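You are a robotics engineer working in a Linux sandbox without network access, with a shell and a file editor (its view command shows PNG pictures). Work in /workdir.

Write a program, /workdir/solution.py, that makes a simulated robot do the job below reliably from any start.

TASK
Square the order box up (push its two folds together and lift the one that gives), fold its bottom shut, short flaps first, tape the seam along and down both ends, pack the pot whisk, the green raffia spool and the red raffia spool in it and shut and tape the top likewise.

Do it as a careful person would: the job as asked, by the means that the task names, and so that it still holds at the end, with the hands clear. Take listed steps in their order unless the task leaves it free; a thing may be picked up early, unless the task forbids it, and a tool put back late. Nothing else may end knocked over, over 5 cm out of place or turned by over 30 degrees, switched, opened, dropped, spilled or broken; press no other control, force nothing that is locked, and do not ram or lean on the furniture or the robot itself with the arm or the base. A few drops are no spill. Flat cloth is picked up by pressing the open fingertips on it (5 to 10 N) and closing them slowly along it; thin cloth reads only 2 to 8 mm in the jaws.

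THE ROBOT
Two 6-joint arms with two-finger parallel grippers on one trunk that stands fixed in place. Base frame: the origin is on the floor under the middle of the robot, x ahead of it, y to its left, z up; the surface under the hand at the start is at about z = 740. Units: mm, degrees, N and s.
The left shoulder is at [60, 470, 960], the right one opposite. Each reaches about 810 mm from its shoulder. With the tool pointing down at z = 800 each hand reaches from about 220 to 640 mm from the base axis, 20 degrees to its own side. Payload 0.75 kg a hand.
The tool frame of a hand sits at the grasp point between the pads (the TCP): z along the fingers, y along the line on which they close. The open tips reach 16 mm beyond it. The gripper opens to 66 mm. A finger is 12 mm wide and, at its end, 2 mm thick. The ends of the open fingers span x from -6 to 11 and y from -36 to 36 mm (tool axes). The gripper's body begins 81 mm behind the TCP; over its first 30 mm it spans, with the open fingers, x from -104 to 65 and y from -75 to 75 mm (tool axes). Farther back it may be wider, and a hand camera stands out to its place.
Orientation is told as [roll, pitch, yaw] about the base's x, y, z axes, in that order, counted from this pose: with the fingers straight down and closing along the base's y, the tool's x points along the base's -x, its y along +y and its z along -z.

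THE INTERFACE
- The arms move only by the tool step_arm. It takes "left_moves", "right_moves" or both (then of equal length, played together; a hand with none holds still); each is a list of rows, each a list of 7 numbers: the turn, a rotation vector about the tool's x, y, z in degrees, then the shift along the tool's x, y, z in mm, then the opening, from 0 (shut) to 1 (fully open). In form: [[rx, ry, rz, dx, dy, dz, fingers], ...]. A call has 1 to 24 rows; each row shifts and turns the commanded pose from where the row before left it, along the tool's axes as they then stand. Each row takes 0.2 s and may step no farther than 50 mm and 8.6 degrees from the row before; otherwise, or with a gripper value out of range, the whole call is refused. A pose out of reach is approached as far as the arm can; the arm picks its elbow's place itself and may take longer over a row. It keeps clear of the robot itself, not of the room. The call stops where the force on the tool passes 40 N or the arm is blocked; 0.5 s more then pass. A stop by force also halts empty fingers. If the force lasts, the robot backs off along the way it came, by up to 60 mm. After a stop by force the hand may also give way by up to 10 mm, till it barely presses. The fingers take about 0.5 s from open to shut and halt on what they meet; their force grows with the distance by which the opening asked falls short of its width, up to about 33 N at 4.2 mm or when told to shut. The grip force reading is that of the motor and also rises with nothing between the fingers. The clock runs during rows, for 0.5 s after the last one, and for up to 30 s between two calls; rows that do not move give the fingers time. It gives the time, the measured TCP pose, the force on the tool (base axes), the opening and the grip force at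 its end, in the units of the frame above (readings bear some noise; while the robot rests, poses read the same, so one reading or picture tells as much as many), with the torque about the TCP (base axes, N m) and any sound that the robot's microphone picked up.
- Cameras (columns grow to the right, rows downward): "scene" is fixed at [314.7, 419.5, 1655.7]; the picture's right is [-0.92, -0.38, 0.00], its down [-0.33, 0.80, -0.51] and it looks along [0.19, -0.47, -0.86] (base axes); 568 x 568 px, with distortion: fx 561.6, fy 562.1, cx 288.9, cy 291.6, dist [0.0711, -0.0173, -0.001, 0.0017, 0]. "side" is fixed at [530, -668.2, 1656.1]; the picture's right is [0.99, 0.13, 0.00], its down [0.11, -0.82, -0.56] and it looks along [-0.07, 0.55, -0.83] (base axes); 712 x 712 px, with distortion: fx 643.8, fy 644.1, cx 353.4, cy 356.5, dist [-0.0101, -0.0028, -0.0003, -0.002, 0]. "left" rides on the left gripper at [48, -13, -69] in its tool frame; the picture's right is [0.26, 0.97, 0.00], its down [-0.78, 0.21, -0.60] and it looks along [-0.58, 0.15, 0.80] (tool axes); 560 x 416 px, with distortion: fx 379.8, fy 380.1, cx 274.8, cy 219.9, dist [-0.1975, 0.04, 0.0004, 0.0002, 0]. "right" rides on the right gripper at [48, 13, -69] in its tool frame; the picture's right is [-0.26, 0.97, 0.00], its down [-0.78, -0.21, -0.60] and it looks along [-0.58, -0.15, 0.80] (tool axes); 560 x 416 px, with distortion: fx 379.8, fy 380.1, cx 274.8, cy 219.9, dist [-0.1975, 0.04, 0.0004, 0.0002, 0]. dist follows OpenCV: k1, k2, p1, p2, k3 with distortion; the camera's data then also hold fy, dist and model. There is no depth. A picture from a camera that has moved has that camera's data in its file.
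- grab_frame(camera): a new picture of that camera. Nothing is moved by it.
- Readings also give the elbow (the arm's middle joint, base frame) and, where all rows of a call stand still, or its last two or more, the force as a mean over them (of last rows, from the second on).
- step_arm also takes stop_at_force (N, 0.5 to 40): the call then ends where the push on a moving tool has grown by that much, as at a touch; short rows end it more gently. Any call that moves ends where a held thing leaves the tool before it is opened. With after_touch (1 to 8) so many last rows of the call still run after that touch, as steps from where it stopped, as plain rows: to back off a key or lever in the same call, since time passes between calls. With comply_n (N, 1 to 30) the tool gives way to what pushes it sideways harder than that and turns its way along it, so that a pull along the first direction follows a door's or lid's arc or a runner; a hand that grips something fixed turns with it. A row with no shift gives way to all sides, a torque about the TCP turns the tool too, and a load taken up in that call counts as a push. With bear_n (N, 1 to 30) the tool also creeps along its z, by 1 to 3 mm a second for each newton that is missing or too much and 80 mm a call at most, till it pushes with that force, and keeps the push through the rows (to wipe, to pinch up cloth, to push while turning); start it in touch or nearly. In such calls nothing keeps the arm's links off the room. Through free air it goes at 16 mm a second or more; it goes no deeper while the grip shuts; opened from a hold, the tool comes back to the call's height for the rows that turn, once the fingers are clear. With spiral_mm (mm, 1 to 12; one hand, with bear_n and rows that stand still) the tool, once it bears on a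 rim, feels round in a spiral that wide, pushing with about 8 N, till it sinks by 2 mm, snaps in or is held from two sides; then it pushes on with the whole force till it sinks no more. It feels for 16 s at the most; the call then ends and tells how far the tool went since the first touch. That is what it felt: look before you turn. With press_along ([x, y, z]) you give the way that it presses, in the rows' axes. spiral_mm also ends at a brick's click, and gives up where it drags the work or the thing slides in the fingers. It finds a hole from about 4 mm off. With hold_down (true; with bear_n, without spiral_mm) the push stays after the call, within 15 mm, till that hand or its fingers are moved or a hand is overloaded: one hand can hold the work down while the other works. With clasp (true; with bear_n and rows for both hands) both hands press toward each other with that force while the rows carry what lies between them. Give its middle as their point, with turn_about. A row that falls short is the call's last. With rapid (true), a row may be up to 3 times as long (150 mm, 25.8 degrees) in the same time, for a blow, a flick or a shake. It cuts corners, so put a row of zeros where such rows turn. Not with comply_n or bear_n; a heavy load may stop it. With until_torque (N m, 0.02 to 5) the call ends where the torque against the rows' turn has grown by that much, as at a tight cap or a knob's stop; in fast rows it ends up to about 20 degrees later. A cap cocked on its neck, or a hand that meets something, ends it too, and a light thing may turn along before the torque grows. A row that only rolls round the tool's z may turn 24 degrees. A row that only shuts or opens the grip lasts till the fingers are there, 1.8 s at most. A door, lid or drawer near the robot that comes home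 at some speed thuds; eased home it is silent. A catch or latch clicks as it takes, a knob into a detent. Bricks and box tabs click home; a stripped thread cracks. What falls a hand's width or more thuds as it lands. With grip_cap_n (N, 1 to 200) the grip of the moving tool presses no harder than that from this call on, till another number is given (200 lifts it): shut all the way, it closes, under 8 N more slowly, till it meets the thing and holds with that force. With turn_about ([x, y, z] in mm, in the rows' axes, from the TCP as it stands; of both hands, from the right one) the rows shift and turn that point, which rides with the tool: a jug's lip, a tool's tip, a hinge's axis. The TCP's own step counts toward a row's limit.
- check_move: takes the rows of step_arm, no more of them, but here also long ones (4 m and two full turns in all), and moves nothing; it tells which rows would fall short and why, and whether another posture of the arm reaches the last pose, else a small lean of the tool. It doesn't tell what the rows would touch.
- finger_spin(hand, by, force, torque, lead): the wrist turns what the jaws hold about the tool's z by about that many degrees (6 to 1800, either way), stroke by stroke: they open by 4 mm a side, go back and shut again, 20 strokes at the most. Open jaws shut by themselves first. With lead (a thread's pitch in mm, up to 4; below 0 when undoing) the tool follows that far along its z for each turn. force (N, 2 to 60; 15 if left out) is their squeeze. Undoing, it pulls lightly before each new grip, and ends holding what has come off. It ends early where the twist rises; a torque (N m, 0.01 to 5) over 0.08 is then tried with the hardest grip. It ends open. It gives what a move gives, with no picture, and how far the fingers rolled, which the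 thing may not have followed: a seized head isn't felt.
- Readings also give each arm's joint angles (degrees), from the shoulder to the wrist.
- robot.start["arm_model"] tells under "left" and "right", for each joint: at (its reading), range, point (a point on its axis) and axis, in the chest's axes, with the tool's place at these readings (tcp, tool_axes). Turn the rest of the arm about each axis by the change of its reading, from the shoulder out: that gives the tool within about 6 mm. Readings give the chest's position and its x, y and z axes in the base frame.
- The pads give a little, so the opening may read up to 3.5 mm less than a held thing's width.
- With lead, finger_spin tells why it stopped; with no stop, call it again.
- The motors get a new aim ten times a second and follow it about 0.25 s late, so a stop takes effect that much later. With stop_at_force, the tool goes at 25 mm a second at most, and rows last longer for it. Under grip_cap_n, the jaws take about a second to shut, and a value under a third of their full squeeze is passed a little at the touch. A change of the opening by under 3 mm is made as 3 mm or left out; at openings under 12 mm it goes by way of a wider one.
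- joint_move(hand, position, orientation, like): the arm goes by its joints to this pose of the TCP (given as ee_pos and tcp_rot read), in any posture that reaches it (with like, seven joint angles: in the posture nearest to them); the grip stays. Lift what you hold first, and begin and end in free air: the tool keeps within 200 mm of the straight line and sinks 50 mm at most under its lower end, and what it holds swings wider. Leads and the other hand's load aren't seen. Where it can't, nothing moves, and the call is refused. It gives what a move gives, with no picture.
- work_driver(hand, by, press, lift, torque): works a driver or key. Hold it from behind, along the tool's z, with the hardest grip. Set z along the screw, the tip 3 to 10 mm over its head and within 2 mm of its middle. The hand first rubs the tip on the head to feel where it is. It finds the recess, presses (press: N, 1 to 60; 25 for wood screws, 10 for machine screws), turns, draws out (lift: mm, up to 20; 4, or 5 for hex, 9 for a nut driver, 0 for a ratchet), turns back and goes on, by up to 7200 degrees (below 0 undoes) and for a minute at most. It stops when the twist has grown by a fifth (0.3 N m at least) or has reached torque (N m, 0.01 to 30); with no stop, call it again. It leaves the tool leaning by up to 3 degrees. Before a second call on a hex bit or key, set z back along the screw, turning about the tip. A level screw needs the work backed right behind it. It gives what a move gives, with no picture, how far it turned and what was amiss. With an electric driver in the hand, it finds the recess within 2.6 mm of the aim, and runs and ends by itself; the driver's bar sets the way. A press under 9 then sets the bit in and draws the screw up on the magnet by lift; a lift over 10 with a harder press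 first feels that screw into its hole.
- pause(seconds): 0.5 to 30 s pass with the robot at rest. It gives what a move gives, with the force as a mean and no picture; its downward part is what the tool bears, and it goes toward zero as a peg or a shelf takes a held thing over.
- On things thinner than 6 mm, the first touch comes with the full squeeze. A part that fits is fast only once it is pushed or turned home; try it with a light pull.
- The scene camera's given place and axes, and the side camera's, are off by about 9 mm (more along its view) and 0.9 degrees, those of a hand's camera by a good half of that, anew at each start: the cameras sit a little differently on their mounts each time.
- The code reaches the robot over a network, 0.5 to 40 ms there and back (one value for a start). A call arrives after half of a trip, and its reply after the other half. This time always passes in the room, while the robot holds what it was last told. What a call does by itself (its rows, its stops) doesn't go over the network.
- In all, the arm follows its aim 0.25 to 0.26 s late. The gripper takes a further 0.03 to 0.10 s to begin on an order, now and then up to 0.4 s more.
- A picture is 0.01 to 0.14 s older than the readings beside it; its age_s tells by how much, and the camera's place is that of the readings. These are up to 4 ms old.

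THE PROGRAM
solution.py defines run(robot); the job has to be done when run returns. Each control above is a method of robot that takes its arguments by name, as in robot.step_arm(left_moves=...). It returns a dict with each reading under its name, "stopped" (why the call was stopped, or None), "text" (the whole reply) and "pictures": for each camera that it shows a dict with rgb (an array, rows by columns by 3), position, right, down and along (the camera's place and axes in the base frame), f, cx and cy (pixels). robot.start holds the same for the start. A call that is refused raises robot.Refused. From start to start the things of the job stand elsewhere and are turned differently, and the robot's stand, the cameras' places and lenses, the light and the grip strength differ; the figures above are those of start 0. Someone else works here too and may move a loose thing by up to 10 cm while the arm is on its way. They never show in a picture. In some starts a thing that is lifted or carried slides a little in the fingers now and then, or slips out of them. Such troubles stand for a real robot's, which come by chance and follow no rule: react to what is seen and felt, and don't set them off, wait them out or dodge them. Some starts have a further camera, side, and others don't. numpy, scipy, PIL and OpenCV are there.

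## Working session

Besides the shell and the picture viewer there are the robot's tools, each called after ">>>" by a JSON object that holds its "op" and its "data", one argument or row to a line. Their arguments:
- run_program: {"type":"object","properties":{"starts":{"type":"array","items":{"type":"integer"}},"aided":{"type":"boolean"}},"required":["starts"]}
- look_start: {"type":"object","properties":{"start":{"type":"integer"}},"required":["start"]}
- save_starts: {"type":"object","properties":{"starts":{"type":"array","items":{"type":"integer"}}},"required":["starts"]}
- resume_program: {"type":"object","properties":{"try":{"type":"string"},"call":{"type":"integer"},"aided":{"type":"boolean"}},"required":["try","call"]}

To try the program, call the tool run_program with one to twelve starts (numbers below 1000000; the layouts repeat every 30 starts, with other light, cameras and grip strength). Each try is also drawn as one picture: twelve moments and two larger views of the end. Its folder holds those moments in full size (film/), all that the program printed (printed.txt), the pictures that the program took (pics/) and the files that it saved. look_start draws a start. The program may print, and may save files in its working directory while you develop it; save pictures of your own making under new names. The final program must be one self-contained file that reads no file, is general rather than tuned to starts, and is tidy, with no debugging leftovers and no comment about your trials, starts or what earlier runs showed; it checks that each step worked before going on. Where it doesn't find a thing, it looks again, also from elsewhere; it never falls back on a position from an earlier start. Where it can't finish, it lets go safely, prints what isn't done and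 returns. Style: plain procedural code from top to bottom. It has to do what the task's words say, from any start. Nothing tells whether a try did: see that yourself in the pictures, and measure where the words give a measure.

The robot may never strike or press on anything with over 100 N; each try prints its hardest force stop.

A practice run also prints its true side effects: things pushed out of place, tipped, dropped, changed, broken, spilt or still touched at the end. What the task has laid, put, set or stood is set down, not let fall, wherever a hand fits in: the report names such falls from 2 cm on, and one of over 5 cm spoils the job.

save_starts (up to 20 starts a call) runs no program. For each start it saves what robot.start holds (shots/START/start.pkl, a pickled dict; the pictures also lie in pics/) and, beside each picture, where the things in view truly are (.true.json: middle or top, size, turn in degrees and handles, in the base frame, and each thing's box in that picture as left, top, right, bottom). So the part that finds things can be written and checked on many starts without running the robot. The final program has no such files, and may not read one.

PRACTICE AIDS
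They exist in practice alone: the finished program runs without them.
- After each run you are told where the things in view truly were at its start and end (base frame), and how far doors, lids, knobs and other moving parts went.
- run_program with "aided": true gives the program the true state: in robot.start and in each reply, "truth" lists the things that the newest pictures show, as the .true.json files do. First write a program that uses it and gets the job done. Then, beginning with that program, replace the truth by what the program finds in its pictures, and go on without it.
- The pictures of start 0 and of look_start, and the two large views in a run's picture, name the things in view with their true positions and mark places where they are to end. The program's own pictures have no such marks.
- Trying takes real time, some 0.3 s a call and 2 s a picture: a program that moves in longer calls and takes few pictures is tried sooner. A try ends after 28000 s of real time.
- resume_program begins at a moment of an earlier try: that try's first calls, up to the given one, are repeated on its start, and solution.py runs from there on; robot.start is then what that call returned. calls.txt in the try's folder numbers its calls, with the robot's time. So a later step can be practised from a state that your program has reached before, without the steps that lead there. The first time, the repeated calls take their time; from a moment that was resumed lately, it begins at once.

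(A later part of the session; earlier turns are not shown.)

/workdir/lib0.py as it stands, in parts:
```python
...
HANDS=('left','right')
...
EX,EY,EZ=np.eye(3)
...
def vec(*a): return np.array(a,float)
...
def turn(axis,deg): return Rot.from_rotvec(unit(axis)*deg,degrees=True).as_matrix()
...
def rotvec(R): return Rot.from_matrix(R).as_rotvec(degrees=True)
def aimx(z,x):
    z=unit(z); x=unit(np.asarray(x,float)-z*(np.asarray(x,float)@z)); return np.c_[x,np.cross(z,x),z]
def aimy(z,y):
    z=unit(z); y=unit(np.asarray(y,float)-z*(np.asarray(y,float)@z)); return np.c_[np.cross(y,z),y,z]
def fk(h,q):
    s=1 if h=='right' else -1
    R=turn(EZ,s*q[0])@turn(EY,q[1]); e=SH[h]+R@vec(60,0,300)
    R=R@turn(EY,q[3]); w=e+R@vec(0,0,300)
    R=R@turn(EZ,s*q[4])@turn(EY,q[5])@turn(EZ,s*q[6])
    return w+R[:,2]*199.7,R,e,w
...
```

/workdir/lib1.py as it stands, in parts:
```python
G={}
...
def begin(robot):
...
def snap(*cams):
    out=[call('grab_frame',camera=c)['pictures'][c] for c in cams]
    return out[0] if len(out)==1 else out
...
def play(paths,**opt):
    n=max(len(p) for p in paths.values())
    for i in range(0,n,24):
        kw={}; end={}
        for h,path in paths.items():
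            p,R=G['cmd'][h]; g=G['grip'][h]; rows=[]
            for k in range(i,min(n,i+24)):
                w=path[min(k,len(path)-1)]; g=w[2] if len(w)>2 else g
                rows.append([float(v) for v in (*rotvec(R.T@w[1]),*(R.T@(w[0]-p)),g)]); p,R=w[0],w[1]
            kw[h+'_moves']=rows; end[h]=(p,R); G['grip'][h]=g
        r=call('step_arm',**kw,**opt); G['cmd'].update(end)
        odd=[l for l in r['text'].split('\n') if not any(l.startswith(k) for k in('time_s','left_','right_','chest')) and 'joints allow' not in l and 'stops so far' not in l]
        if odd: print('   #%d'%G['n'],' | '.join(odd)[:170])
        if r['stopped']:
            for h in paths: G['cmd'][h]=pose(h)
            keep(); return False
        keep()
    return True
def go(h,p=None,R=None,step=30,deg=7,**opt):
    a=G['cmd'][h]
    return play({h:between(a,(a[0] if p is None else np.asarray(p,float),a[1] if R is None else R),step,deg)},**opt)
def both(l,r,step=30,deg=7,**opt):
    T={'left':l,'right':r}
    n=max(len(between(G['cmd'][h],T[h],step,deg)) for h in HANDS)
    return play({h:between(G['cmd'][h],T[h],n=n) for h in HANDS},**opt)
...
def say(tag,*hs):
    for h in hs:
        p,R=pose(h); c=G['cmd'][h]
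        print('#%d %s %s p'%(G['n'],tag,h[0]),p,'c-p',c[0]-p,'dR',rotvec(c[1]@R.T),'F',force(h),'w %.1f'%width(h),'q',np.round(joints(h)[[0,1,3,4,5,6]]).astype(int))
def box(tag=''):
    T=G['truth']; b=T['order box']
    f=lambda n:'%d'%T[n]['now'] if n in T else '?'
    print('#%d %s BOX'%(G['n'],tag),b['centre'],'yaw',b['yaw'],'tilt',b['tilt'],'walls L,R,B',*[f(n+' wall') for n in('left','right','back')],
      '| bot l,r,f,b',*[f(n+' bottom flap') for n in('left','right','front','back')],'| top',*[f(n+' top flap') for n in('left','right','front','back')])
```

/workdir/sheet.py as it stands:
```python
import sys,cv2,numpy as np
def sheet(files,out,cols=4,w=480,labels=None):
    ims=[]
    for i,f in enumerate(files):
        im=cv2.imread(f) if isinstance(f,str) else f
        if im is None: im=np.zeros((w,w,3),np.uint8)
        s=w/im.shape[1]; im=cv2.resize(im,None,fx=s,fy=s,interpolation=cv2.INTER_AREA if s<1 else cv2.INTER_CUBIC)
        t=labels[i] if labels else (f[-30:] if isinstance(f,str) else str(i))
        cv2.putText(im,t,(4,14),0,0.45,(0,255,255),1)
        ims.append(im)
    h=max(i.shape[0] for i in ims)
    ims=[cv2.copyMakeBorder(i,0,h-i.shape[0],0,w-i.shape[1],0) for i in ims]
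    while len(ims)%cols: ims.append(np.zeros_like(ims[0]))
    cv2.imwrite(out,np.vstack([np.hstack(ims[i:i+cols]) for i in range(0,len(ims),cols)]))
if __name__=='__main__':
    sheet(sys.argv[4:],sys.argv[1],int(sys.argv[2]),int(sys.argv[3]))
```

View /workdir/v/a.png

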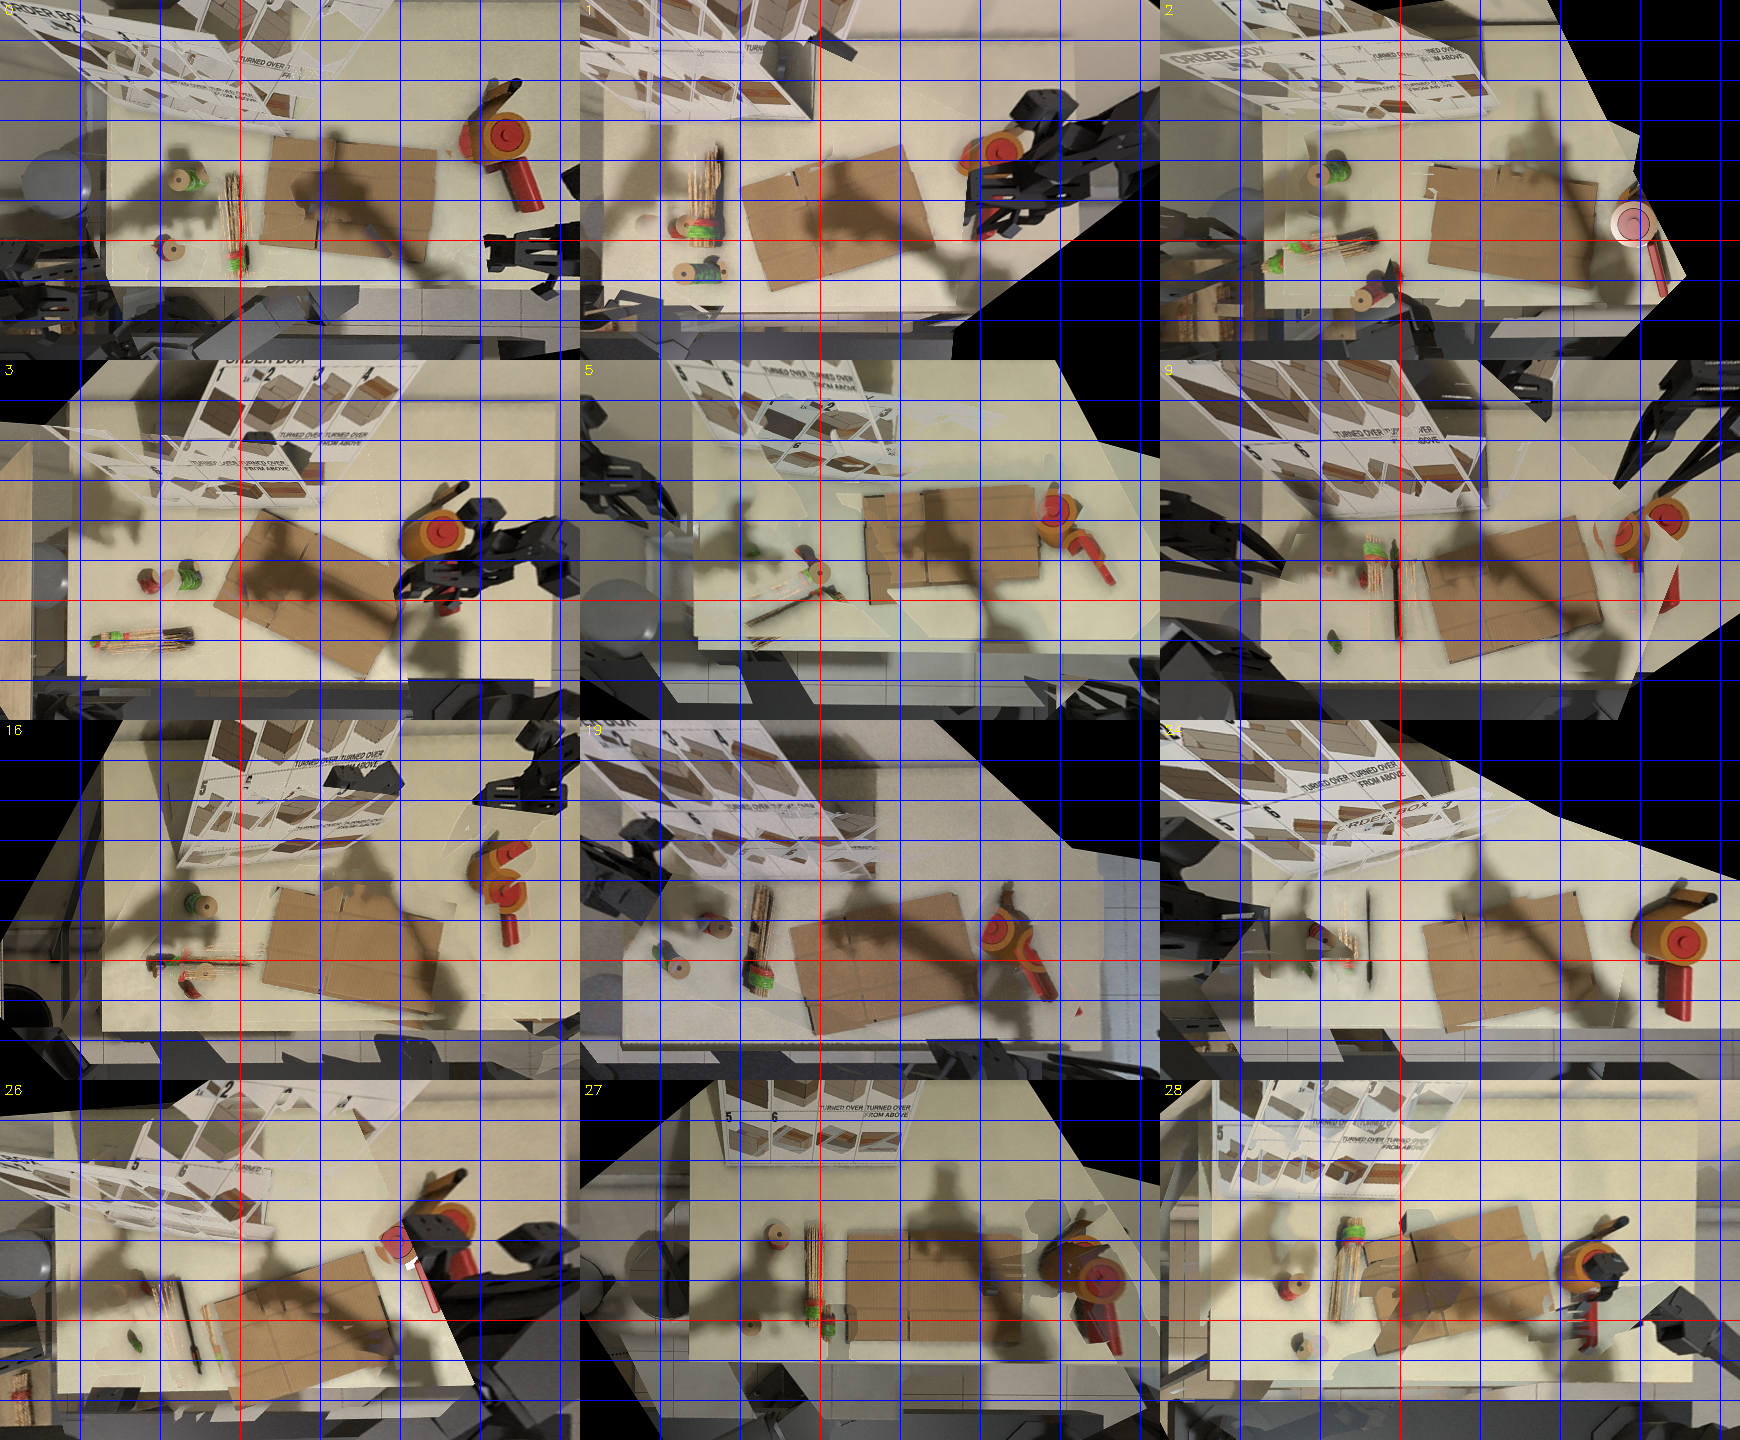

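>>> {"op": "run_program", "data": {
  "starts": [10],
  "aided": true
}}

```text
start 10: the program ran to its end; ended at 35 s after 34 calls; force stops 0; side effects: none; picture: runs/005_start10/film.png
truly, at the start (base frame, mm): order box middle [475.0, -135.0, 742.0], turned -90.0 degrees; pot whisk middle [382.0, 158.0, 764.0], turned 151.0 degrees; order box inside top [420.0, -135.0, 818.0], turned -90.0 degrees; green raffia spool middle [630.0, 189.0, 768.0], turned -151.0 degrees; red raffia spool middle [559.0, 273.0, 768.0], turned -26.0 degrees; order box left bottom flap middle [380.0, -72.0, 748.0], turned to 0.0 degrees (shut 90.0, open 0.0); order box front bottom flap middle [376.0, -135.0, 742.0], turned to 0.0 degrees (shut 90.0, open 0.0); order box left wall middle [475.0, -72.0, 748.0], turned to 2.0 degrees (shut 90.0, open 0.0); order box back bottom flap middle [376.0, -285.0, 751.0], turned to 0.0 degrees (shut 90.0, open 0.0); order box back wall middle [475.0, -285.0, 751.0], turned to 178.0 degrees (shut 90.0, open 0.0); order box left top flap middle [570.0, -72.0, 748.0], turned to 0.0 degrees (shut 90.0, open 0.0); order box front top flap middle [574.0, -135.0, 742.0], turned to 0.0 degrees (shut 90.0, open 0.0); order box right bottom flap middle [380.0, -348.0, 744.0], turned to -0.0 degrees (shut 90.0, open 0.0); order box right wall middle [475.0, -348.0, 744.0], turned to 2.0 degrees (shut 90.0, open 0.0); order box back top flap middle [574.0, -285.0, 751.0], turned to 0.0 degrees (shut 90.0, open 0.0); order box right top flap middle [570.0, -348.0, 744.0], turned to -0.0 degrees (shut 90.0, open 0.0)
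truly, at the end (base frame, mm): order box middle [500.0, -105.0, 742.0], turned -91.0 degrees; pot whisk middle [382.0, 158.0, 764.0], turned 151.0 degrees; order box inside top [445.0, -103.0, 819.0], turned -91.0 degrees; green raffia spool middle [630.0, 189.0, 768.0], turned -151.0 degrees; red raffia spool middle [559.0, 273.0, 768.0], turned -26.0 degrees; order box left wall middle [501.0, -42.0, 748.0], turned to 2.0 degrees (shut 90.0, open 0.0); order box left bottom flap middle [406.0, -40.0, 748.0], turned to 0.0 degrees (shut 90.0, open 0.0); order box left top flap middle [596.0, -44.0, 748.0], turned to 0.0 degrees (shut 90.0, open 0.0); order box right wall middle [494.0, -317.0, 744.0], turned to 2.0 degrees (shut 90.0, open 0.0); order box back wall middle [496.0, -255.0, 751.0], turned to 178.0 degrees (shut 90.0, open 0.0); order box right bottom flap middle [399.0, -315.0, 744.0], turned to -0.1 degrees (shut 90.0, open 0.0); order box back bottom flap middle [397.0, -252.0, 751.0], turned to 0.4 degrees (shut 90.0, open 0.0); order box right top flap middle [589.0, -319.0, 744.0], turned to -0.1 degrees (shut 90.0, open 0.0); order box front bottom flap middle [401.0, -102.0, 742.0], turned to -0.0 degrees (shut 90.0, open 0.0); order box front top flap middle [598.0, -107.0, 742.0], turned to -0.0 degrees (shut 90.0, open 0.0); order box back top flap middle [595.0, -257.0, 751.0], turned to 0.4 degrees (shut 90.0, open 0.0)
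truly, parts that move: order box left bottom flap turns from 90 (shut) to 0 (open) degrees: 0 at the start, 0 to 0 on the way, 0 at the end; order box front bottom flap turns from 90 (shut) to 0 (open) degrees: 0 at the start, 0 to 0 on the way, -0 at the end; order box left wall turns from 90 (shut) to 0 (open) degrees: 2 at the start, 2 to 2.1 on the way, 2 at the end; order box back bottom flap turns from 90 (shut) to 0 (open) degrees: 0 at the start, 0 to 0.4 on the way, 0.4 at the end; order box back wall turns from 90 (shut) to 0 (open) degrees: 178 at the start, 177.9 to 178 on the way, 178 at the end; order box left top flap turns from 90 (shut) to 0 (open) degrees: 0 at the start, 0 to 0 on the way, 0 at the end; order box front top flap turns from 90 (shut) to 0 (open) degrees: 0 at the start, 0 to 0 on the way, -0 at the end; order box right bottom flap turns from 90 (shut) to 0 (open) degrees: -0 at the start, -0.1 to -0 on the way, -0.1 at the end
 [-0.1  0.5 -0.8] F [-4.9  8.2  4.3] w 0.0 q [ 44  53  67  15  36 -53]
#19 arc45 r p [ 477.  -407.   845.1] c-p [-2.  29.1  9.5] dR [ 1.1 -0.7  2.8] F [  0.1 -10.6  -5.6] w 0.0 q [  -3   24  103   31   57 -108]
#20  BOX [482.0, -120.0, 769.0] yaw -91.0 tilt 11 walls L,R,B 2 2 178 | bot l,r,f,b 0 0 0 0 | top 0 0 0 0
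#21 arc60 l p [489.6  26.3 762.3] c-p [-16.8 -16.5  -4. ] dR [-0.3  0.5 -1.5] F [-4.   9.7  5.9] w 0.0 q [ 43  53  67  15  36 -53]
#21 arc60 r p [ 482.9 -394.4  869.2] c-p [-7.9 45.2  7.5] dR [ 1.9 -0.3  4.6] F [  0.1 -14.4  -3.3] w 0.0 q [  -1   22  102   29   59 -102]
#22  BOX [489.0, -111.0, 777.0] yaw -91.0 tilt 15 walls L,R,B 2 2 178 | bot l,r,f,b 0 0 0 0 | top 0 0 0 0
#23 arc75 l p [501.3  38.4 762.1] c-p [-28.5 -28.6  -3.8] dR [-0.6  0.6 -2.9] F [-1.4 13.2  8.4] w 0.0 q [ 42  53  67  15  36 -53]
#23 arc75 r p [ 490.6 -377.1  884.1] c-p [-15.6  61.5   6.5] dR [2.3 0.2 6.5] F [ -0.9 -21.    0.1] w 0.0 q [  2  21 100  28  59 -97]
#24  BOX [499.0, -98.0, 782.0] yaw -91.0 tilt 17 walls L,R,B 2 2 178 | bot l,r,f,b 0 0 0 0 | top 0 0 0 0
   #25 stopped in row 1 (right hand): the arm was blocked (hand on something outside); the commanded pose is now the measured one
#25 arc90 l p [501.4  38.3 762.4] c-p [-28.6 -28.5  -4.1] dR [-0.5  0.7 -2.8] F [ 2.5 -0.8  1.3] w 0.0 q [ 42  53  67  15  36 -53]
#25 arc90 r p [ 490.9 -377.6  884.3] c-p [0. 0. 0.] dR [0. 0. 0.] F [-1.3 -0.7 -1. ] w 0.0 q [  2  21 100  28  59 -97]
#26  BOX [500.0, -98.0, 782.0] yaw -91.0 tilt 17 walls L,R,B 2 2 177 | bot l,r,f,b 0 0 0 0 | top 0 0 0 0
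#27 arc105 l p [501.2  38.  762.4] c-p [-28.4 -28.2  -4.1] dR [-0.5  0.7 -2.8] F [ 1.  -1.3  0.3] w 0.0 q [ 42  53  67  15  36 -53]
#27 arc105 r p [ 474.5 -246.6  891.5] c-p [ 0.5  2.9 -0.9] dR [ 0.3  0.2 -0. ] F [-10.   -2.7   0.6] w 0.0 q [ 18  23  96  30  57 -88]
#28  BOX [500.0, -105.0, 742.0] yaw -91.0 tilt 0 walls L,R,B 2 2 178 | bot l,r,f,b 0 0 0 0 | top 0 0 0 0
#29 arc120 l p [501.2  38.1 762.3] c-p [-28.4 -28.3  -4. ] dR [-0.5  0.7 -2.8] F [ 1.6 -1.1 -0.3] w 0.0 q [ 42  53  67  15  36 -53]
#29 arc120 r p [ 473.  -213.2  877.6] c-p [ 2.   3.  -0.9] dR [ 0.3  0.  -0.1] F [-8.7 -3.7  1.1] w 0.0 q [ 22  26  93  30  54 -85]
#30  BOX [500.0, -105.0, 742.0] yaw -91.0 tilt 0 walls L,R,B 2 2 178 | bot l,r,f,b 0 0 0 0 | top 0 0 0 0
#32  BOX [500.0, -105.0, 742.0] yaw -91.0 tilt 0 walls L,R,B 2 2 178 | bot l,r,f,b 0 0 0 0 | top 0 0 0 0
#34  BOX [500.0, -105.0, 742.0] yaw -91.0 tilt 0 walls L,R,B 2 2 178 | bot l,r,f,b 0 0 0 0 | top 0 0 0 0
```

```bash
cd /workdir; head -22 runs/005_start10/printed.txt | cut -c1-150; python3 sheet.py v/a.png 3 640 runs/005_start10/pics/{*_left,*_right}.png runs/005_start10/film/07*; ls runs/005_start10/pics/*.png | xargs -n1 basename | tr '\n' ' '
cat >> lib0.py <<'E'
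def jac(h,q):
    p,R,_,_=fk(h,q); J=[]
    for i in(0,1,3,4,5,6):
        d=np.array(q,float); d[i]+=0.01; p2,R2,_,_=fk(h,d); J.append(np.r_[(p2-p)/1000,np.radians(rotvec(R2@R.T))]/np.radians(0.01))
    return np.array(J).T
E
python3 - <<'E'
from lib0 import *
import glob,re
np.set_printoptions(precision=2)
for f in ['runs/005_start10/printed.txt','runs/004_start27/printed.txt']:
  for l in open(f):
    m=re.match(r'#(\d+) (\S+) ([lr]) p \[(.*?)\] c-p \[(.*?)\] dR \[(.*?)\] F \[(.*?)\] w \S+ q \[(.*?)\]',l)
    if not m: continue
    h={'l':'left','r':'right'}[m[3]]; p,d,dr,F,q=[np.array(m[i].split(),float) for i in range(4,9)]
    if np.linalg.norm(d)<20: continue
    J=jac(h,np.insert(q,2,0)); dq=np.degrees(np.linalg.solve(J,np.r_[d/1000,np.radians(dr)])); print(m[1],h,'dq',dq,'tau',-J[:3].T@F)
E
```

```text
[array([ 45.3,  54. ,   0. ,  67. ,  15.7,  35.3, -53.4]), array([  45.3,   54. ,    0. ,   67. , -164.3,  -35.3,  126.6])] [array([  -6.7,   36.7,   
#2 a l p [469.7  22.4 835.3] c-p [ 2.4 -1.4 -0.9] dR [-0.3 -0.5 -0.2] F [-10.1   9.2   1.8] w 0.0 q [ 44  44  70  14  43 -51]
#2 a r p [ 472.7 -441.   833.6] c-p [ 2.3 -3.2  0.7] dR [-0.6 -0.1  0.3] F [-8.6  1.5  1.3] w 0.0 q [  -9   26  103   32   59 -117]
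#3 a l p [473.6  19.  775. ] c-p [-1.5  2.  -5.6] dR [ 0.2  0.1 -0.1] F [ 1.4 -0.9  3.6] w 0.0 q [ 44  50  70  16  36 -54]
#3 a r p [ 476.  -441.2  771.2] c-p [-1.  -3.  -1.9] dR [-0.6  0.2 -0.1] F [ 0.2 -1.   3. ] w 0.0 q [  -9   35  103   35   52 -123]
   #4 stopped in row 1 (left hand): the force on the tool changed by as much as was asked; the commanded pose now lies on the row's line, as far along
#4 touch l p [472.8  19.8 758.3] c-p [0. 0. 0.] dR [0. 0. 0.] F [-1.5  1.4 -1. ] w 0.0 q [ 44  52  70  17  35 -55]
   #5 stopped in row 1 (right hand): the force on the tool changed by as much as was asked; the commanded pose now lies on the row's line, as far alon
#5 touch r p [ 476.  -441.1  758. ] c-p [0. 0. 0.] dR [0. 0. 0.] F [ 1.3 -0.5  1.4] w 0.0 q [  -9   37  103   36   50 -125]
#7  BOX [475.0, -135.0, 742.0] yaw -90.0 tilt 0 walls L,R,B 2 2 178 | bot l,r,f,b 0 0 0 0 | top 0 0 0 0
#9 push l p [473.5  10.8 762.7] c-p [-0.7 -1.  -4.4] dR [0.1 0.4 0.1] F [-10.3   9.8   3.3] w 0.0 q [ 45  53  68  16  36 -53]
#9 push r p [ 477.4 -437.5  758. ] c-p [-1.4 18.4  0. ] dR [ 0.4 -0.   1.6] F [ 6.3 -4.  -0.9] w 0.0 q [  -8   36  104   37   49 -123]
#10  BOX [475.0, -135.0, 742.0] yaw -90.0 tilt 0 walls L,R,B 2 2 178 | bot l,r,f,b 0 0 0 0 | top 0 0 0 0
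#11 arc5 l p [474.4  11.5 762.6] c-p [-1.6 -1.7 -4.3] dR [-0.   0.4  0.1] F [-7.1  8.1  3.2] w 0.0 q [ 45  53  68  15  36 -53]
#11 arc5 r p [ 474.6 -423.3  761.6] c-p [0.4 5.2 6.8] dR [ 0.4 -0.4  0.4] F [ 8.3 -2.  -9.2] w 0.0 q [  -6   36  104   35   49 -121]
#12  BOX [475.0, -129.0, 742.0] yaw -90.0 tilt 0 walls L,R,B 2 2 178 | bot l,r,f,b 0 0 0 0 | top 0 0 0 0
#13 arc10 l p [474.5  11.5 762.6] c-p [-1.7 -1.7 -4.3] dR [-0.   0.4  0.1] F [-6.8  7.9  4.1] w 0.0 q [ 45  53  68  15  36 -53]
#13 arc10 r p [ 474.9 -423.3  773.4] c-p [0.1 6.8 7. ] dR [ 0.4 -0.4  0.4] F [ 8.9 -3.6 -8.2] w 0.0 q [  -6   34  104   34   51 -120]
#14  BOX [476.0, -129.0, 746.0] yaw -90.0 tilt 2 walls L,R,B 2 2 178 | bot l,r,f,b 0 0 0 0 | top 0 0 0 0
#15 arc20 l p [475.   12.2 762.4] c-p [-2.2 -2.4 -4.1] dR [-0.   0.5 -0. ] F [-6.1  7.4  4.1] w 0.0 q [ 45  53  68  15  36 -53]
#15 arc20 r p [ 475.4 -421.5  796.4] c-p [-0.4 11.2  7.5] dR [ 0.6 -0.5  0.9] F [ 7.8 -3.  -7.7] w 0.0 q [  -5   31  104   33   53 -116]
#16  BOX [476.0, -129.0, 753.0] yaw -90.0 tilt 5 walls L,R,B 2 2 178 | bot l,r,f,b 0 0 0 0 | top 0 0 0 0
000_left.png 000_right.png 000_scene.png 000_side.png 007_left.png 008_right.png 011_right.png 014_side.png 016_side.png 018_side.png 020_side.png 023_side.png 025_side.png 027_side.png 029_side.png 032_side.png 034_side.png 036_side.png 039_side.png 19 right dq [ 3.49 -1.08  0.01  1.25  0.43  0.13] tau [ 4.47 -2.26 -1.11  1.87  0.86  0.  ]
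21 left dq [ 2.1   0.51 -0.16  0.54 -0.25  0.3 ] tau [ 2.41  1.78 -1.12  0.48 -1.08 -0.  ]
21 right dq [ 5.35 -0.94  0.49  2.18  0.38 -0.35] tau [ 6.05 -1.35 -0.7   2.37  0.86  0.  ]
23 left dq [ 3.58  0.4   0.09  1.01 -0.48  0.07] tau [ 5.19  3.26 -0.37  0.93 -0.76 -0.  ]
23 right dq [ 7.29 -0.95  0.82  2.58  0.46 -0.39] tau [ 8.9  -0.09 -0.52  3.23  0.69  0.  ]
25 left dq [ 3.6   0.46 -0.01  0.86 -0.33  0.33] tau [0.74 1.27 1.23 0.05 0.57 0.  ]
27 left dq [ 3.56  0.45  0.01  0.89 -0.33  0.27] tau [-0.13  0.5   0.63 -0.07  0.3   0.  ]
29 left dq [ 3.57  0.45 -0.01  0.88 -0.31  0.29] tau [0.22 0.19 0.53 0.01 0.33 0.  ]
30 left dq [-0.44  1.45  0.56 -1.65 -0.14  0.57] tau [-0.09  8.47  3.33  0.12  0.82 -0.  ]
31 left dq [-0.57  1.55  0.9  -1.44  0.08  0.06] tau [-1.01 10.22  5.04  0.13  1.6   0.  ]
32 left dq [-0.69  1.78  1.18 -2.03 -0.03  0.46] tau [-0.58 10.32  5.37  0.16  1.65  0.  ]
33 left dq [-0.79  2.14  1.13 -1.41  0.06 -0.53] tau [-1.   12.18  6.55  0.17  2.08  0.  ]
34 left dq [-0.82  2.36  1.3  -2.41  0.22  0.34] tau [-1.06 13.19  7.23  0.2   2.28  0.  ]
35 left dq [-0.92  2.49  1.51 -1.1   0.38 -1.26] tau [-2.02 13.78  8.01  0.2   2.7   0.  ]
36 left dq [-0.92  1.92  1.31 -2.19  0.34  1.84] tau [-2.03 10.18  5.57  0.11  1.92 -0.  ]
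37 left dq [-0.95  2.39  1.15 -2.24  0.12  1.99] tau [-0.3  13.97  5.58  0.17  1.39 -0.  ]
38 left dq [ 0.22  2.56  1.45 -3.63  0.31  3.51] tau [ 0.55 13.15  6.19  0.22  1.45  0.  ]
39 left dq [ 0.19  2.53  2.09 -4.58  0.16  4.72] tau [ 0.84 14.43  6.7   0.24  1.52  0.  ]
```

View /workdir/v/a.png

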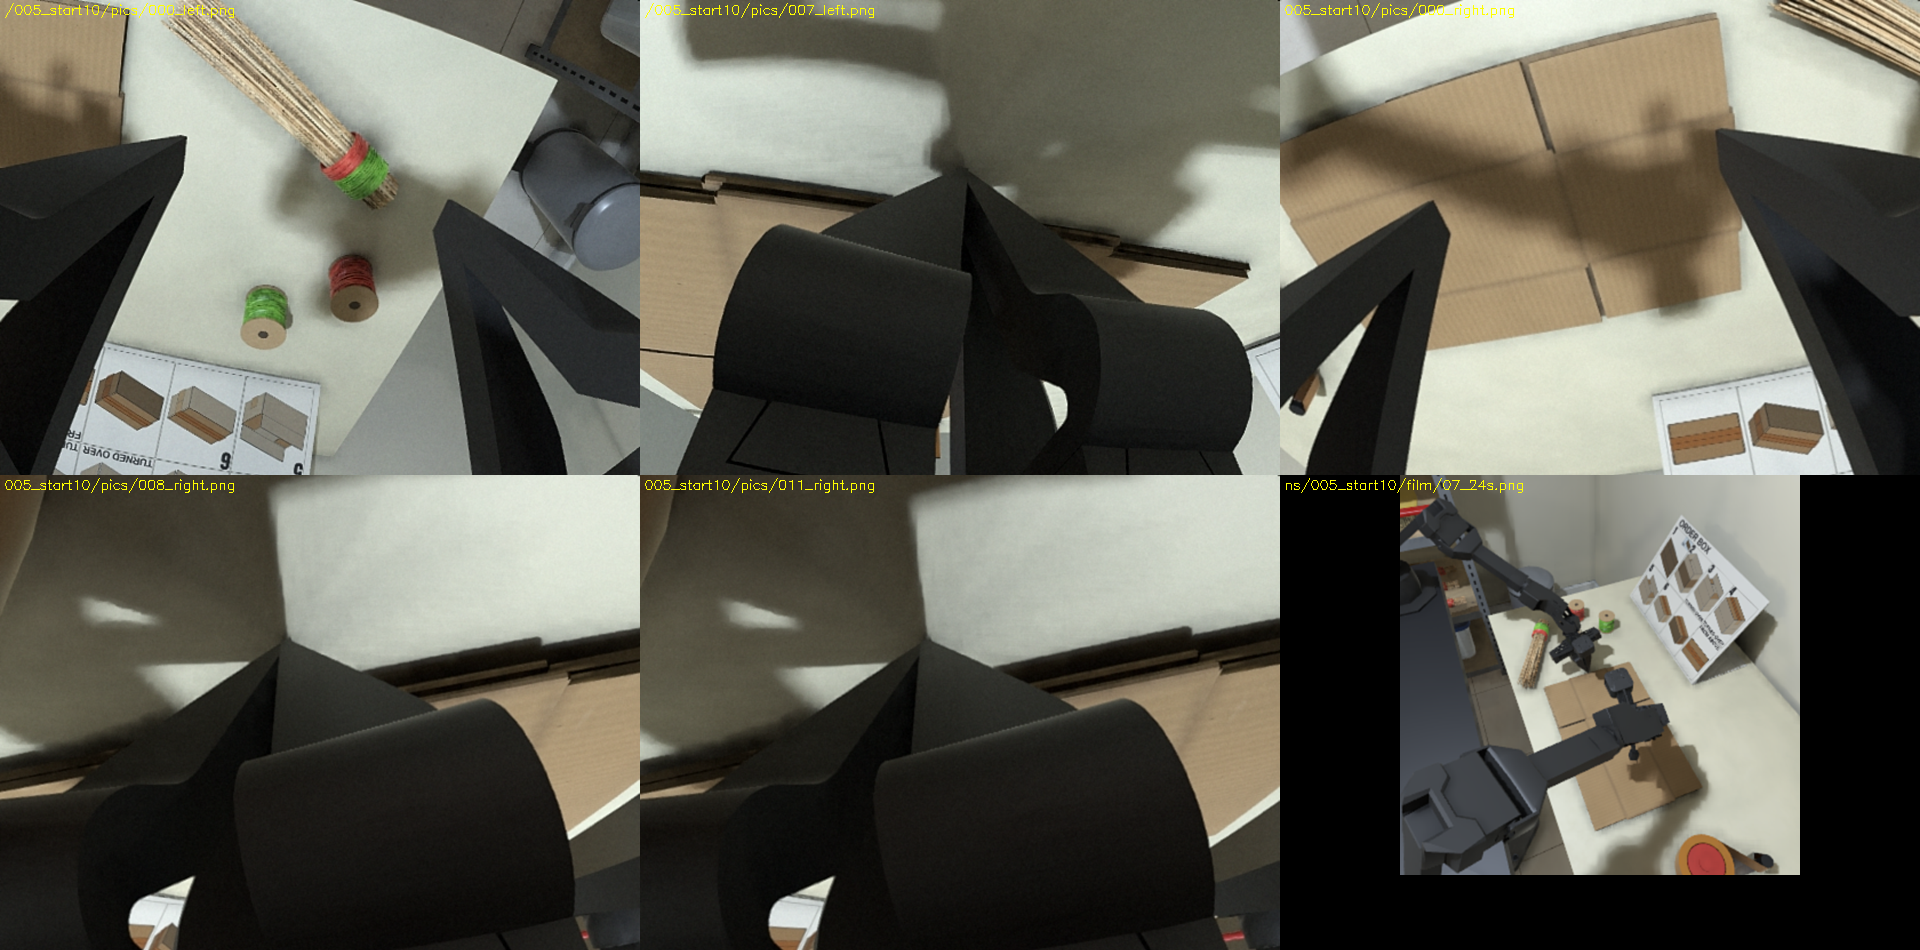

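```bash
cd /workdir; cat >> lib1.py <<'E'
def tip(p,R): return (np.asarray(p,float)-R[:,2]*16,R)
def frame():
    b=G['truth']['order box']; c=np.array(b['centre']); u=turn(EZ,b['yaw'])[:,0]; c[2]=740
    return c,u,np.cross(EZ,u)
def at(h): return G['cmd'][h][0].copy()
def shift(l,r,**o): return both((at('left')+l,G['cmd']['left'][1]),(at('right')+r,G['cmd']['right'][1]),**o)
E
sed -i "s/if odd: print('   #%d'%G\['n'\],' | '.join(odd)\[:170\])/if odd and 'as much as was asked' not in odd[-1]: print('   #%d'%G['n'],' | '.join(odd)[:150])/; s/for h in paths: G\['cmd'\]\[h\]=pose(h)/for h in (paths if 'as was asked' in r['text'] else HANDS): G['cmd'][h]=pose(h)/" lib1.py
cat > e1.py <<'E'
def run(robot):
    begin(robot)
    c,u,v=frame()
    RL=aimy(u*0.3-EZ+v*0.15,v); RR=aimy(-u*0.1-EZ,-u)
    play({h:[(*G['cmd'][h],0)] for h in HANDS})
    both(tip(c-u*110+EZ*60,RL),tip(c+u*230+EZ*60,RR))
    shift(-EZ*40,-EZ*40)
    for h in HANDS:
        go(h,at(h)-EZ*25,stop_at_force=8); say('touch',h)
    shift(-EZ*5,-EZ*2); say('press',*HANDS)
    shift(vec(-125,-15,0),vec(-125,-15,0),step=12); say('drag',*HANDS); shift(EZ*40,EZ*40); snap('side');box()
    c,u,v=frame()
    lf=c-u*137.5; hinge=c+u*137.5; rf=c+u*287
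    RL=aimy(u*0.3-EZ,v); RR=aimy(u*0.0-EZ,v)
    both(tip(lf-u*15+EZ*40,RL),tip(rf+u*20+EZ*40,RR)); say('a',*HANDS)
    for h in HANDS:
        go(h,at(h)-EZ*25);go(h,at(h)-EZ*25,stop_at_force=8); say('touch',h)
    shift(u*12+EZ*3,-u*12+EZ*3)
    for i in range(9):
        ok=shift(u*8,-u*6,step=4); say('push',*HANDS); snap('right'); box()
        if not ok: break
    snap('left','side','scene')
E
./mk e1.py
```

```text
(no output)
```

>>> {"op": "run_program", "data": {
  "starts": [10],
  "aided": true
}}

```text
start 10: the program ran to its end; ended at 31 s after 36 calls; force stops 0; side effects: order box left is still touched; order box back is still touched; picture: runs/006_start10/film.png
truly, at the start (base frame, mm): order box middle [475.0, -135.0, 742.0], turned -90.0 degrees; pot whisk middle [382.0, 158.0, 764.0], turned 151.0 degrees; order box inside top [420.0, -135.0, 818.0], turned -90.0 degrees; green raffia spool middle [630.0, 189.0, 768.0], turned -151.0 degrees; red raffia spool middle [559.0, 273.0, 768.0], turned -26.0 degrees; order box left bottom flap middle [380.0, -72.0, 748.0], turned to 0.0 degrees (shut 90.0, open 0.0); order box front bottom flap middle [376.0, -135.0, 742.0], turned to 0.0 degrees (shut 90.0, open 0.0); order box left wall middle [475.0, -72.0, 748.0], turned to 2.0 degrees (shut 90.0, open 0.0); order box back bottom flap middle [376.0, -285.0, 751.0], turned to 0.0 degrees (shut 90.0, open 0.0); order box back wall middle [475.0, -285.0, 751.0], turned to 178.0 degrees (shut 90.0, open 0.0); order box left top flap middle [570.0, -72.0, 748.0], turned to 0.0 degrees (shut 90.0, open 0.0); order box front top flap middle [574.0, -135.0, 742.0], turned to 0.0 degrees (shut 90.0, open 0.0); order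 box right bottom flap middle [380.0, -348.0, 744.0], turned to -0.0 degrees (shut 90.0, open 0.0); order box right wall middle [475.0, -348.0, 744.0], turned to 2.0 degrees (shut 90.0, open 0.0); order box back top flap middle [574.0, -285.0, 751.0], turned to 0.0 degrees (shut 90.0, open 0.0); order box right top flap middle [570.0, -348.0, 744.0], turned to -0.0 degrees (shut 90.0, open 0.0)
truly, at the end (base frame, mm): order box middle [370.0, -102.0, 742.0], turned -90.0 degrees; pot whisk middle [382.0, 158.0, 764.0], turned 151.0 degrees; order box inside top [315.0, -101.0, 818.0], turned -90.0 degrees; green raffia spool middle [630.0, 189.0, 768.0], turned -151.0 degrees; red raffia spool middle [559.0, 273.0, 768.0], turned -26.0 degrees; order box left wall middle [370.0, -39.0, 748.0], turned to 2.0 degrees (shut 90.0, open 0.0); order box left top flap middle [465.0, -40.0, 748.0], turned to 0.0 degrees (shut 90.0, open 0.0); order box front top flap middle [468.0, -103.0, 742.0], turned to 0.2 degrees (shut 90.0, open 0.0); order box left bottom flap middle [275.0, -38.0, 748.0], turned to 0.0 degrees (shut 90.0, open 0.0); order box front bottom flap middle [271.0, -101.0, 742.0], turned to 0.1 degrees (shut 90.0, open 0.0); order box right bottom flap middle [273.0, -314.0, 744.0], turned to -0.0 degrees (shut 90.0, open 0.0); order box back wall middle [368.0, -252.0, 751.0], turned to 178.0 degrees (shut 90.0, open 0.0); order box back bottom flap middle [269.0, -251.0, 751.0], turned to 0.0 degrees (shut 90.0, open 0.0); order box back top flap middle [467.0, -253.0, 751.0], turned to 0.0 degrees (shut 90.0, open 0.0); red tape gun middle [499.0, -551.0, 769.0], turned 10.0 degrees
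truly, parts that move: order box left bottom flap turns from 90 (shut) to 0 (open) degrees: 0 at the start, 0 to 0 on the way, 0 at the end; order box front bottom flap turns from 90 (shut) to 0 (open) degrees: 0 at the start, 0 to 0.1 on the way, 0.1 at the end; order box left wall turns from 90 (shut) to 0 (open) degrees: 2 at the start, 2 to 2 on the way, 2 at the end; order box back bottom flap turns from 90 (shut) to 0 (open) degrees: 0 at the start, 0 to 0 on the way, 0 at the end; order box back wall turns from 90 (shut) to 0 (open) degrees: 178 at the start, 178 to 178 on the way, 178 at the end; order box left top flap turns from 90 (shut) to 0 (open) degrees: 0 at the start, 0 to 0 on the way, 0 at the end; order box front top flap turns from 90 (shut) to 0 (open) degrees: 0 at the start, 0 to 0.2 on the way, 0.2 at the end; order box right bottom flap turns from 90 (shut) to 0 (open) degrees: -0 at the start, -0 to -0 on the way, -0 at the end
7 -5.1] dR [ 0.1  0.3 -0.6] F [-8.3 12.   3.3] w 0.0 q [ 54  51  69  12  46 -42]
#20 push r p [ 365.9 -430.1  755.8] c-p [4.1 9.1 2.6] dR [ 0.5 -0.8  0.6] F [-2.8 -3.8 -4.1] w 0.0 q [  8  21 130   0  29  97]
#21  BOX [367.0, -132.0, 742.0] yaw -90.0 tilt 0 walls L,R,B 2 2 178 | bot l,r,f,b 0 0 0 0 | top 0 0 0 0
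#22 push l p [373.4 -29.5 766.8] c-p [-8.5 -6.4 -5.7] dR [ 0.1  0.4 -0.7] F [-7.1 16.   6.2] w 0.0 q [ 55  52  66  12  48 -41]
#22 push r p [ 365.  -424.3  756. ] c-p [4.9 9.3 2.4] dR [ 0.4 -0.8  0.6] F [-1.5 -5.9 -3.6] w 0.0 q [  8  21 130   0  30  98]
#23  BOX [368.0, -126.0, 742.0] yaw -90.0 tilt 0 walls L,R,B 2 2 178 | bot l,r,f,b 0 0 0 0 | top 0 0 0 0
#24 push l p [374.5 -38.2 767.2] c-p [-9.5 -5.7 -6.1] dR [ 0.2  0.4 -0.7] F [-10.4  16.4   6. ] w 0.0 q [ 55  53  63  12  49 -40]
#24 push r p [ 365.4 -419.   756.4] c-p [ 4.4 10.   2. ] dR [ 0.4 -0.7  0.8] F [-3.  -6.4 -2.1] w 0.0 q [ 10  21 130   0  30  99]
#25  BOX [368.0, -121.0, 742.0] yaw -90.0 tilt 0 walls L,R,B 2 2 178 | bot l,r,f,b 0 0 0 0 | top 0 0 0 0
#26 push l p [375.9 -45.9 767.8] c-p [-10.8  -6.   -6.7] dR [ 0.2  0.4 -0.8] F [-7.8 17.2  6.4] w 0.0 q [ 56  55  60  11  50 -39]
#26 push r p [ 366.4 -414.   757. ] c-p [ 3.3 11.   1.4] dR [ 0.3 -0.5  0.9] F [-5.4 -7.9  0.9] w 0.0 q [ 10  21 129   0  30 100]
#27  BOX [369.0, -116.0, 742.0] yaw -90.0 tilt 0 walls L,R,B 2 2 178 | bot l,r,f,b 0 0 0 0 | top 0 0 0 0
#28 push l p [376.5 -53.2 768. ] c-p [-11.2  -6.7  -6.9] dR [ 0.1  0.4 -0.8] F [-9.7 18.5  9. ] w 0.0 q [ 56  56  57  11  52 -38]
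#28 push r p [ 366.3 -409.3  757.7] c-p [ 3.3 12.3  0.7] dR [ 0.4 -0.5  1. ] F [-5.2 -9.7 -0.4] w 0.0 q [ 11  21 129   0  30 101]
#29  BOX [369.0, -112.0, 742.0] yaw -90.0 tilt 0 walls L,R,B 2 2 178 | bot l,r,f,b 0 0 0 0 | top 0 0 0 0
#30 push l p [378.2 -61.4 768.4] c-p [-12.8  -6.5  -7.3] dR [ 0.2  0.5 -0.9] F [-8.9 18.   7.6] w 0.0 q [ 56  58  53  10  54 -37]
#30 push r p [ 367.3 -404.7  758.4] c-p [ 2.2 13.7  0. ] dR [ 0.4 -0.4  1.3] F [-6.8 -9.   2.3] w 0.0 q [ 12  21 129   0  30 102]
#31  BOX [369.0, -107.0, 742.0] yaw -90.0 tilt 0 walls L,R,B 2 2 178 | bot l,r,f,b 0 0 0 0 | top 0 0 0 0
#32 push l p [379.3 -68.9 769.1] c-p [-13.7  -7.   -8. ] dR [ 0.2  0.5 -1. ] F [-9.5 20.1  8. ] w 0.0 q [ 57  60  50  10  55 -36]
#32 push r p [ 367.4 -399.2  758.5] c-p [ 1.9 14.2 -0.1] dR [ 0.4 -0.4  1.4] F [ -6.8 -10.2   3.4] w 0.0 q [ 13  21 128   0  30 103]
#33  BOX [370.0, -102.0, 742.0] yaw -90.0 tilt 0 walls L,R,B 2 2 178 | bot l,r,f,b 0 0 0 0 | top 0 0 0 0
```

```bash
cd /workdir; grep -n "drag" runs/006_start10/printed.txt | cut -c1-120; sed -n 8,13p runs/006_start10/calls.txt; cat >> lib1.py <<'E'
_log=open('log.txt','w') if 'runs' in os.getcwd() else None
def print(*a):
    if _log: _log.write(' '.join(str(x) for x in a)+'\n'); _log.flush()
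    else: __builtins__.print(*a) if hasattr(__builtins__,'print') else __builtins__['print'](*a)
E
cat > L <<'E'
#!/bin/bash
d=$(ls -d /workdir/runs/*/ | tail -1); echo $d; cut -c1-${1:-170} $d/log.txt
E
chmod +x L
cat > e1.py <<'E'
def run(robot):
    begin(robot)
    c,u,v=frame()
    lf=c-u*137.5; hinge=c+u*137.5; rf=c+u*287
    RL=aimx(u*0.2-EZ,u); RR=aimy(u*0.0-EZ,v)
    both(tip(lf-u*15+EZ*40,RL),tip(rf+u*20+EZ*40,RR)); say('a',*HANDS)
    for h in HANDS:
        go(h,at(h)-EZ*25);go(h,at(h)-EZ*25,stop_at_force=8); say('touch',h)
    shift(u*8-EZ*12,-u*14+EZ*4)
    for i in range(9):
        ok=shift(u*6,-u*8,step=4); say('push',*HANDS); snap('right'); box()
        if not ok: break
    snap('left','side','scene')
E
./mk e1.py
```

```text
5:#7 drag l p [363.4 -31.2 765.6] c-p [-15.9  -4.2  -4.5] dR [ 0.3  0.9 -1.1] F [ 10.6 -11.8   1.5] w 0.0 q [ 59  49  72
6:#7 drag r p [ 356.5 -379.5  768. ] c-p [-2.8  1.3 -2. ] dR [-0.1  0.2  0.5] F [ 8.2  0.  -0.7] w 0.0 q [ 13  18 132  1
8 12.8 s step_arm
9 12.8 s grab_frame
10 15.9 s step_arm
11 16.6 s step_arm
12 18.5 s step_arm
13 19.2 s step_arm
```

>>> {"op": "resume_program", "data": {
  "try": "006_start10",
  "call": 9,
  "aided": true
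}}

```text
start 10: the program ran to its end; ended at 26 s after 14 calls; force stops 1, the hardest at 40 N; side effects: order box is still touched; order box back is still touched; picture: runs/007_start10/film.png
truly, at the start (base frame, mm): order box middle [475.0, -135.0, 742.0], turned -90.0 degrees; pot whisk middle [382.0, 158.0, 764.0], turned 151.0 degrees; order box inside top [420.0, -135.0, 818.0], turned -90.0 degrees; green raffia spool middle [630.0, 189.0, 768.0], turned -151.0 degrees; red raffia spool middle [559.0, 273.0, 768.0], turned -26.0 degrees; order box left bottom flap middle [380.0, -72.0, 748.0], turned to 0.0 degrees (shut 90.0, open 0.0); order box front bottom flap middle [376.0, -135.0, 742.0], turned to 0.0 degrees (shut 90.0, open 0.0); order box left wall middle [475.0, -72.0, 748.0], turned to 2.0 degrees (shut 90.0, open 0.0); order box back bottom flap middle [376.0, -285.0, 751.0], turned to 0.0 degrees (shut 90.0, open 0.0); order box back wall middle [475.0, -285.0, 751.0], turned to 178.0 degrees (shut 90.0, open 0.0); order box left top flap middle [570.0, -72.0, 748.0], turned to 0.0 degrees (shut 90.0, open 0.0); order box front top flap middle [574.0, -135.0, 742.0], turned to 0.0 degrees (shut 90.0, open 0.0); order box right bottom flap middle [380.0, -348.0, 744.0], turned to -0.0 degrees (shut 90.0, open 0.0); order box right wall middle [475.0, -348.0, 744.0], turned to 2.0 degrees (shut 90.0, open 0.0); order box back top flap middle [574.0, -285.0, 751.0], turned to 0.0 degrees (shut 90.0, open 0.0); order box right top flap middle [570.0, -348.0, 744.0], turned to -0.0 degrees (shut 90.0, open 0.0)
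truly, at the end (base frame, mm): order box middle [370.0, -144.0, 744.0], turned -90.0 degrees; pot whisk middle [382.0, 158.0, 764.0], turned 151.0 degrees; order box inside top [316.0, -145.0, 821.0], turned -90.0 degrees; green raffia spool middle [630.0, 189.0, 768.0], turned -151.0 degrees; red raffia spool middle [559.0, 273.0, 768.0], turned -26.0 degrees; order box left wall middle [371.0, -81.0, 752.0], turned to 2.0 degrees (shut 90.0, open 0.0); order box left bottom flap middle [276.0, -81.0, 752.0], turned to 0.0 degrees (shut 90.0, open 0.0); order box left top flap middle [466.0, -82.0, 752.0], turned to 0.0 degrees (shut 90.0, open 0.0); order box right top flap middle [464.0, -357.0, 743.0], turned to 0.1 degrees (shut 90.0, open 0.0); order box right bottom flap middle [274.0, -356.0, 743.0], turned to 0.0 degrees (shut 90.0, open 0.0); order box back wall middle [369.0, -294.0, 751.0], turned to 178.0 degrees (shut 90.0, open 0.0); order box front bottom flap middle [271.0, -143.0, 744.0], turned to 0.1 degrees (shut 90.0, open 0.0); order box front top flap middle [469.0, -144.0, 744.0], turned to 0.1 degrees (shut 90.0, open 0.0); order box back top flap middle [468.0, -294.0, 751.0], turned to 0.0 degrees (shut 90.0, open 0.0); order box back bottom flap middle [271.0, -293.0, 751.0], turned to 0.0 degrees (shut 90.0, open 0.0); red tape gun middle [499.0, -551.0, 769.0], turned 10.0 degrees
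truly, parts that move: order box left bottom flap turns from 90 (shut) to 0 (open) degrees: 0 at the start, 0 to 0 on the way, 0 at the end; order box front bottom flap turns from 90 (shut) to 0 (open) degrees: 0 at the start, 0 to 0.1 on the way, 0.1 at the end; order box left wall turns from 90 (shut) to 0 (open) degrees: 2 at the start, 2 to 2 on the way, 2 at the end; order box back bottom flap turns from 90 (shut) to 0 (open) degrees: 0 at the start, 0 to 0 on the way, 0 at the end; order box back wall turns from 90 (shut) to 0 (open) degrees: 178 at the start, 178 to 178 on the way, 178 at the end; order box left top flap turns from 90 (shut) to 0 (open) degrees: 0 at the start, 0 to 0 on the way, 0 at the end; order box front top flap turns from 90 (shut) to 0 (open) degrees: 0 at the start, 0 to 0.1 on the way, 0.1 at the end; order box right bottom flap turns from 90 (shut) to 0 (open) degrees: -0 at the start, -0 to -0 on the way, 0 at the end
```

```bash
cd /workdir; ./L
```

```text
/workdir/runs/007_start10/
NO STATE
   #1 left hand out of reach, approached as far as the arm can: row 20 (row 20: joint 6 at its end (1 is at the shoulder); short by 2.0 mm and 3.0 degrees)
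   #2 left hand out of reach, approached as far as the arm can: row 1 (row 1: joint 6 at its end (1 is at the shoulder); short by 3.0 mm and 6.0 degrees)
#2 a l p [357.2  -2.6 801. ] c-p [ 5.1 11.2 -5.3] dR [  2.9  -9.8 -43.2] F [-3.9  5.8 -3.1] w 65.8 q [  55   44   74   10   51 -175]
#2 a r p [ 369.2 -436.4  803.1] c-p [  1.2 -17.6  -7.1] dR [ -1.3   1.5 -17.8] F [-7.5 -0.4  1.7] w 66.1 q [  5  12 130   2  36  74]
#4 touch l p [351.7 -11.5 762.5] c-p [ 10.6  20.1 -16.8] dR [  3.7  -9.1 -42.8] F [-1.6  4.3  3.6] w 65.8 q [  56   48   74   10   45 -175]
#6 touch r p [ 374.7 -436.5  763.2] c-p [0. 0. 0.] dR [0. 0. 0.] F [3.6 0.9 0.8] w 65.8 q [  5  20 130   3  28  74]
#8 push l p [359.5 -20.  762.5] c-p [  3.   14.6 -28.8] dR [  3.6 -10.2 -45.7] F [-17.6  27.   20.5] w 66.1 q [  56   51   69   10   48 -172]
#8 push r p [ 370.7 -428.8  764.1] c-p [ 3.6 14.3  3.1] dR [ 0.7 -0.9  0.8] F [ 0.9 -8.9 -3. ] w 66.1 q [  7  20 130   2  29  78]
#9  BOX [368.0, -143.0, 744.0] yaw -90.0 tilt 1 walls L,R,B 2 2 178 | bot l,r,f,b 0 0 0 0 | top 0 0 0 0
   #10 stopped in row 2 (left hand): the force on the tool passed its limit at 40 N (the readings are from after the stop); the commanded pose is now the mea
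#10 push l p [363.9 -21.3 762.7] c-p [0. 0. 0.] dR [0. 0. 0.] F [ 6.2 -9.3  4. ] w 65.8 q [  56   52   67   10   50 -172]
#10 push r p [ 370.4 -429.5  764.5] c-p [0. 0. 0.] dR [0. 0. 0.] F [-0.6 -0.3 -0.7] w 66.1 q [  7  20 130   1  30  78]
#11  BOX [370.0, -144.0, 744.0] yaw -90.0 tilt 1 walls L,R,B 2 2 178 | bot l,r,f,b 0 0 0 0 | top 0 0 0 0
```

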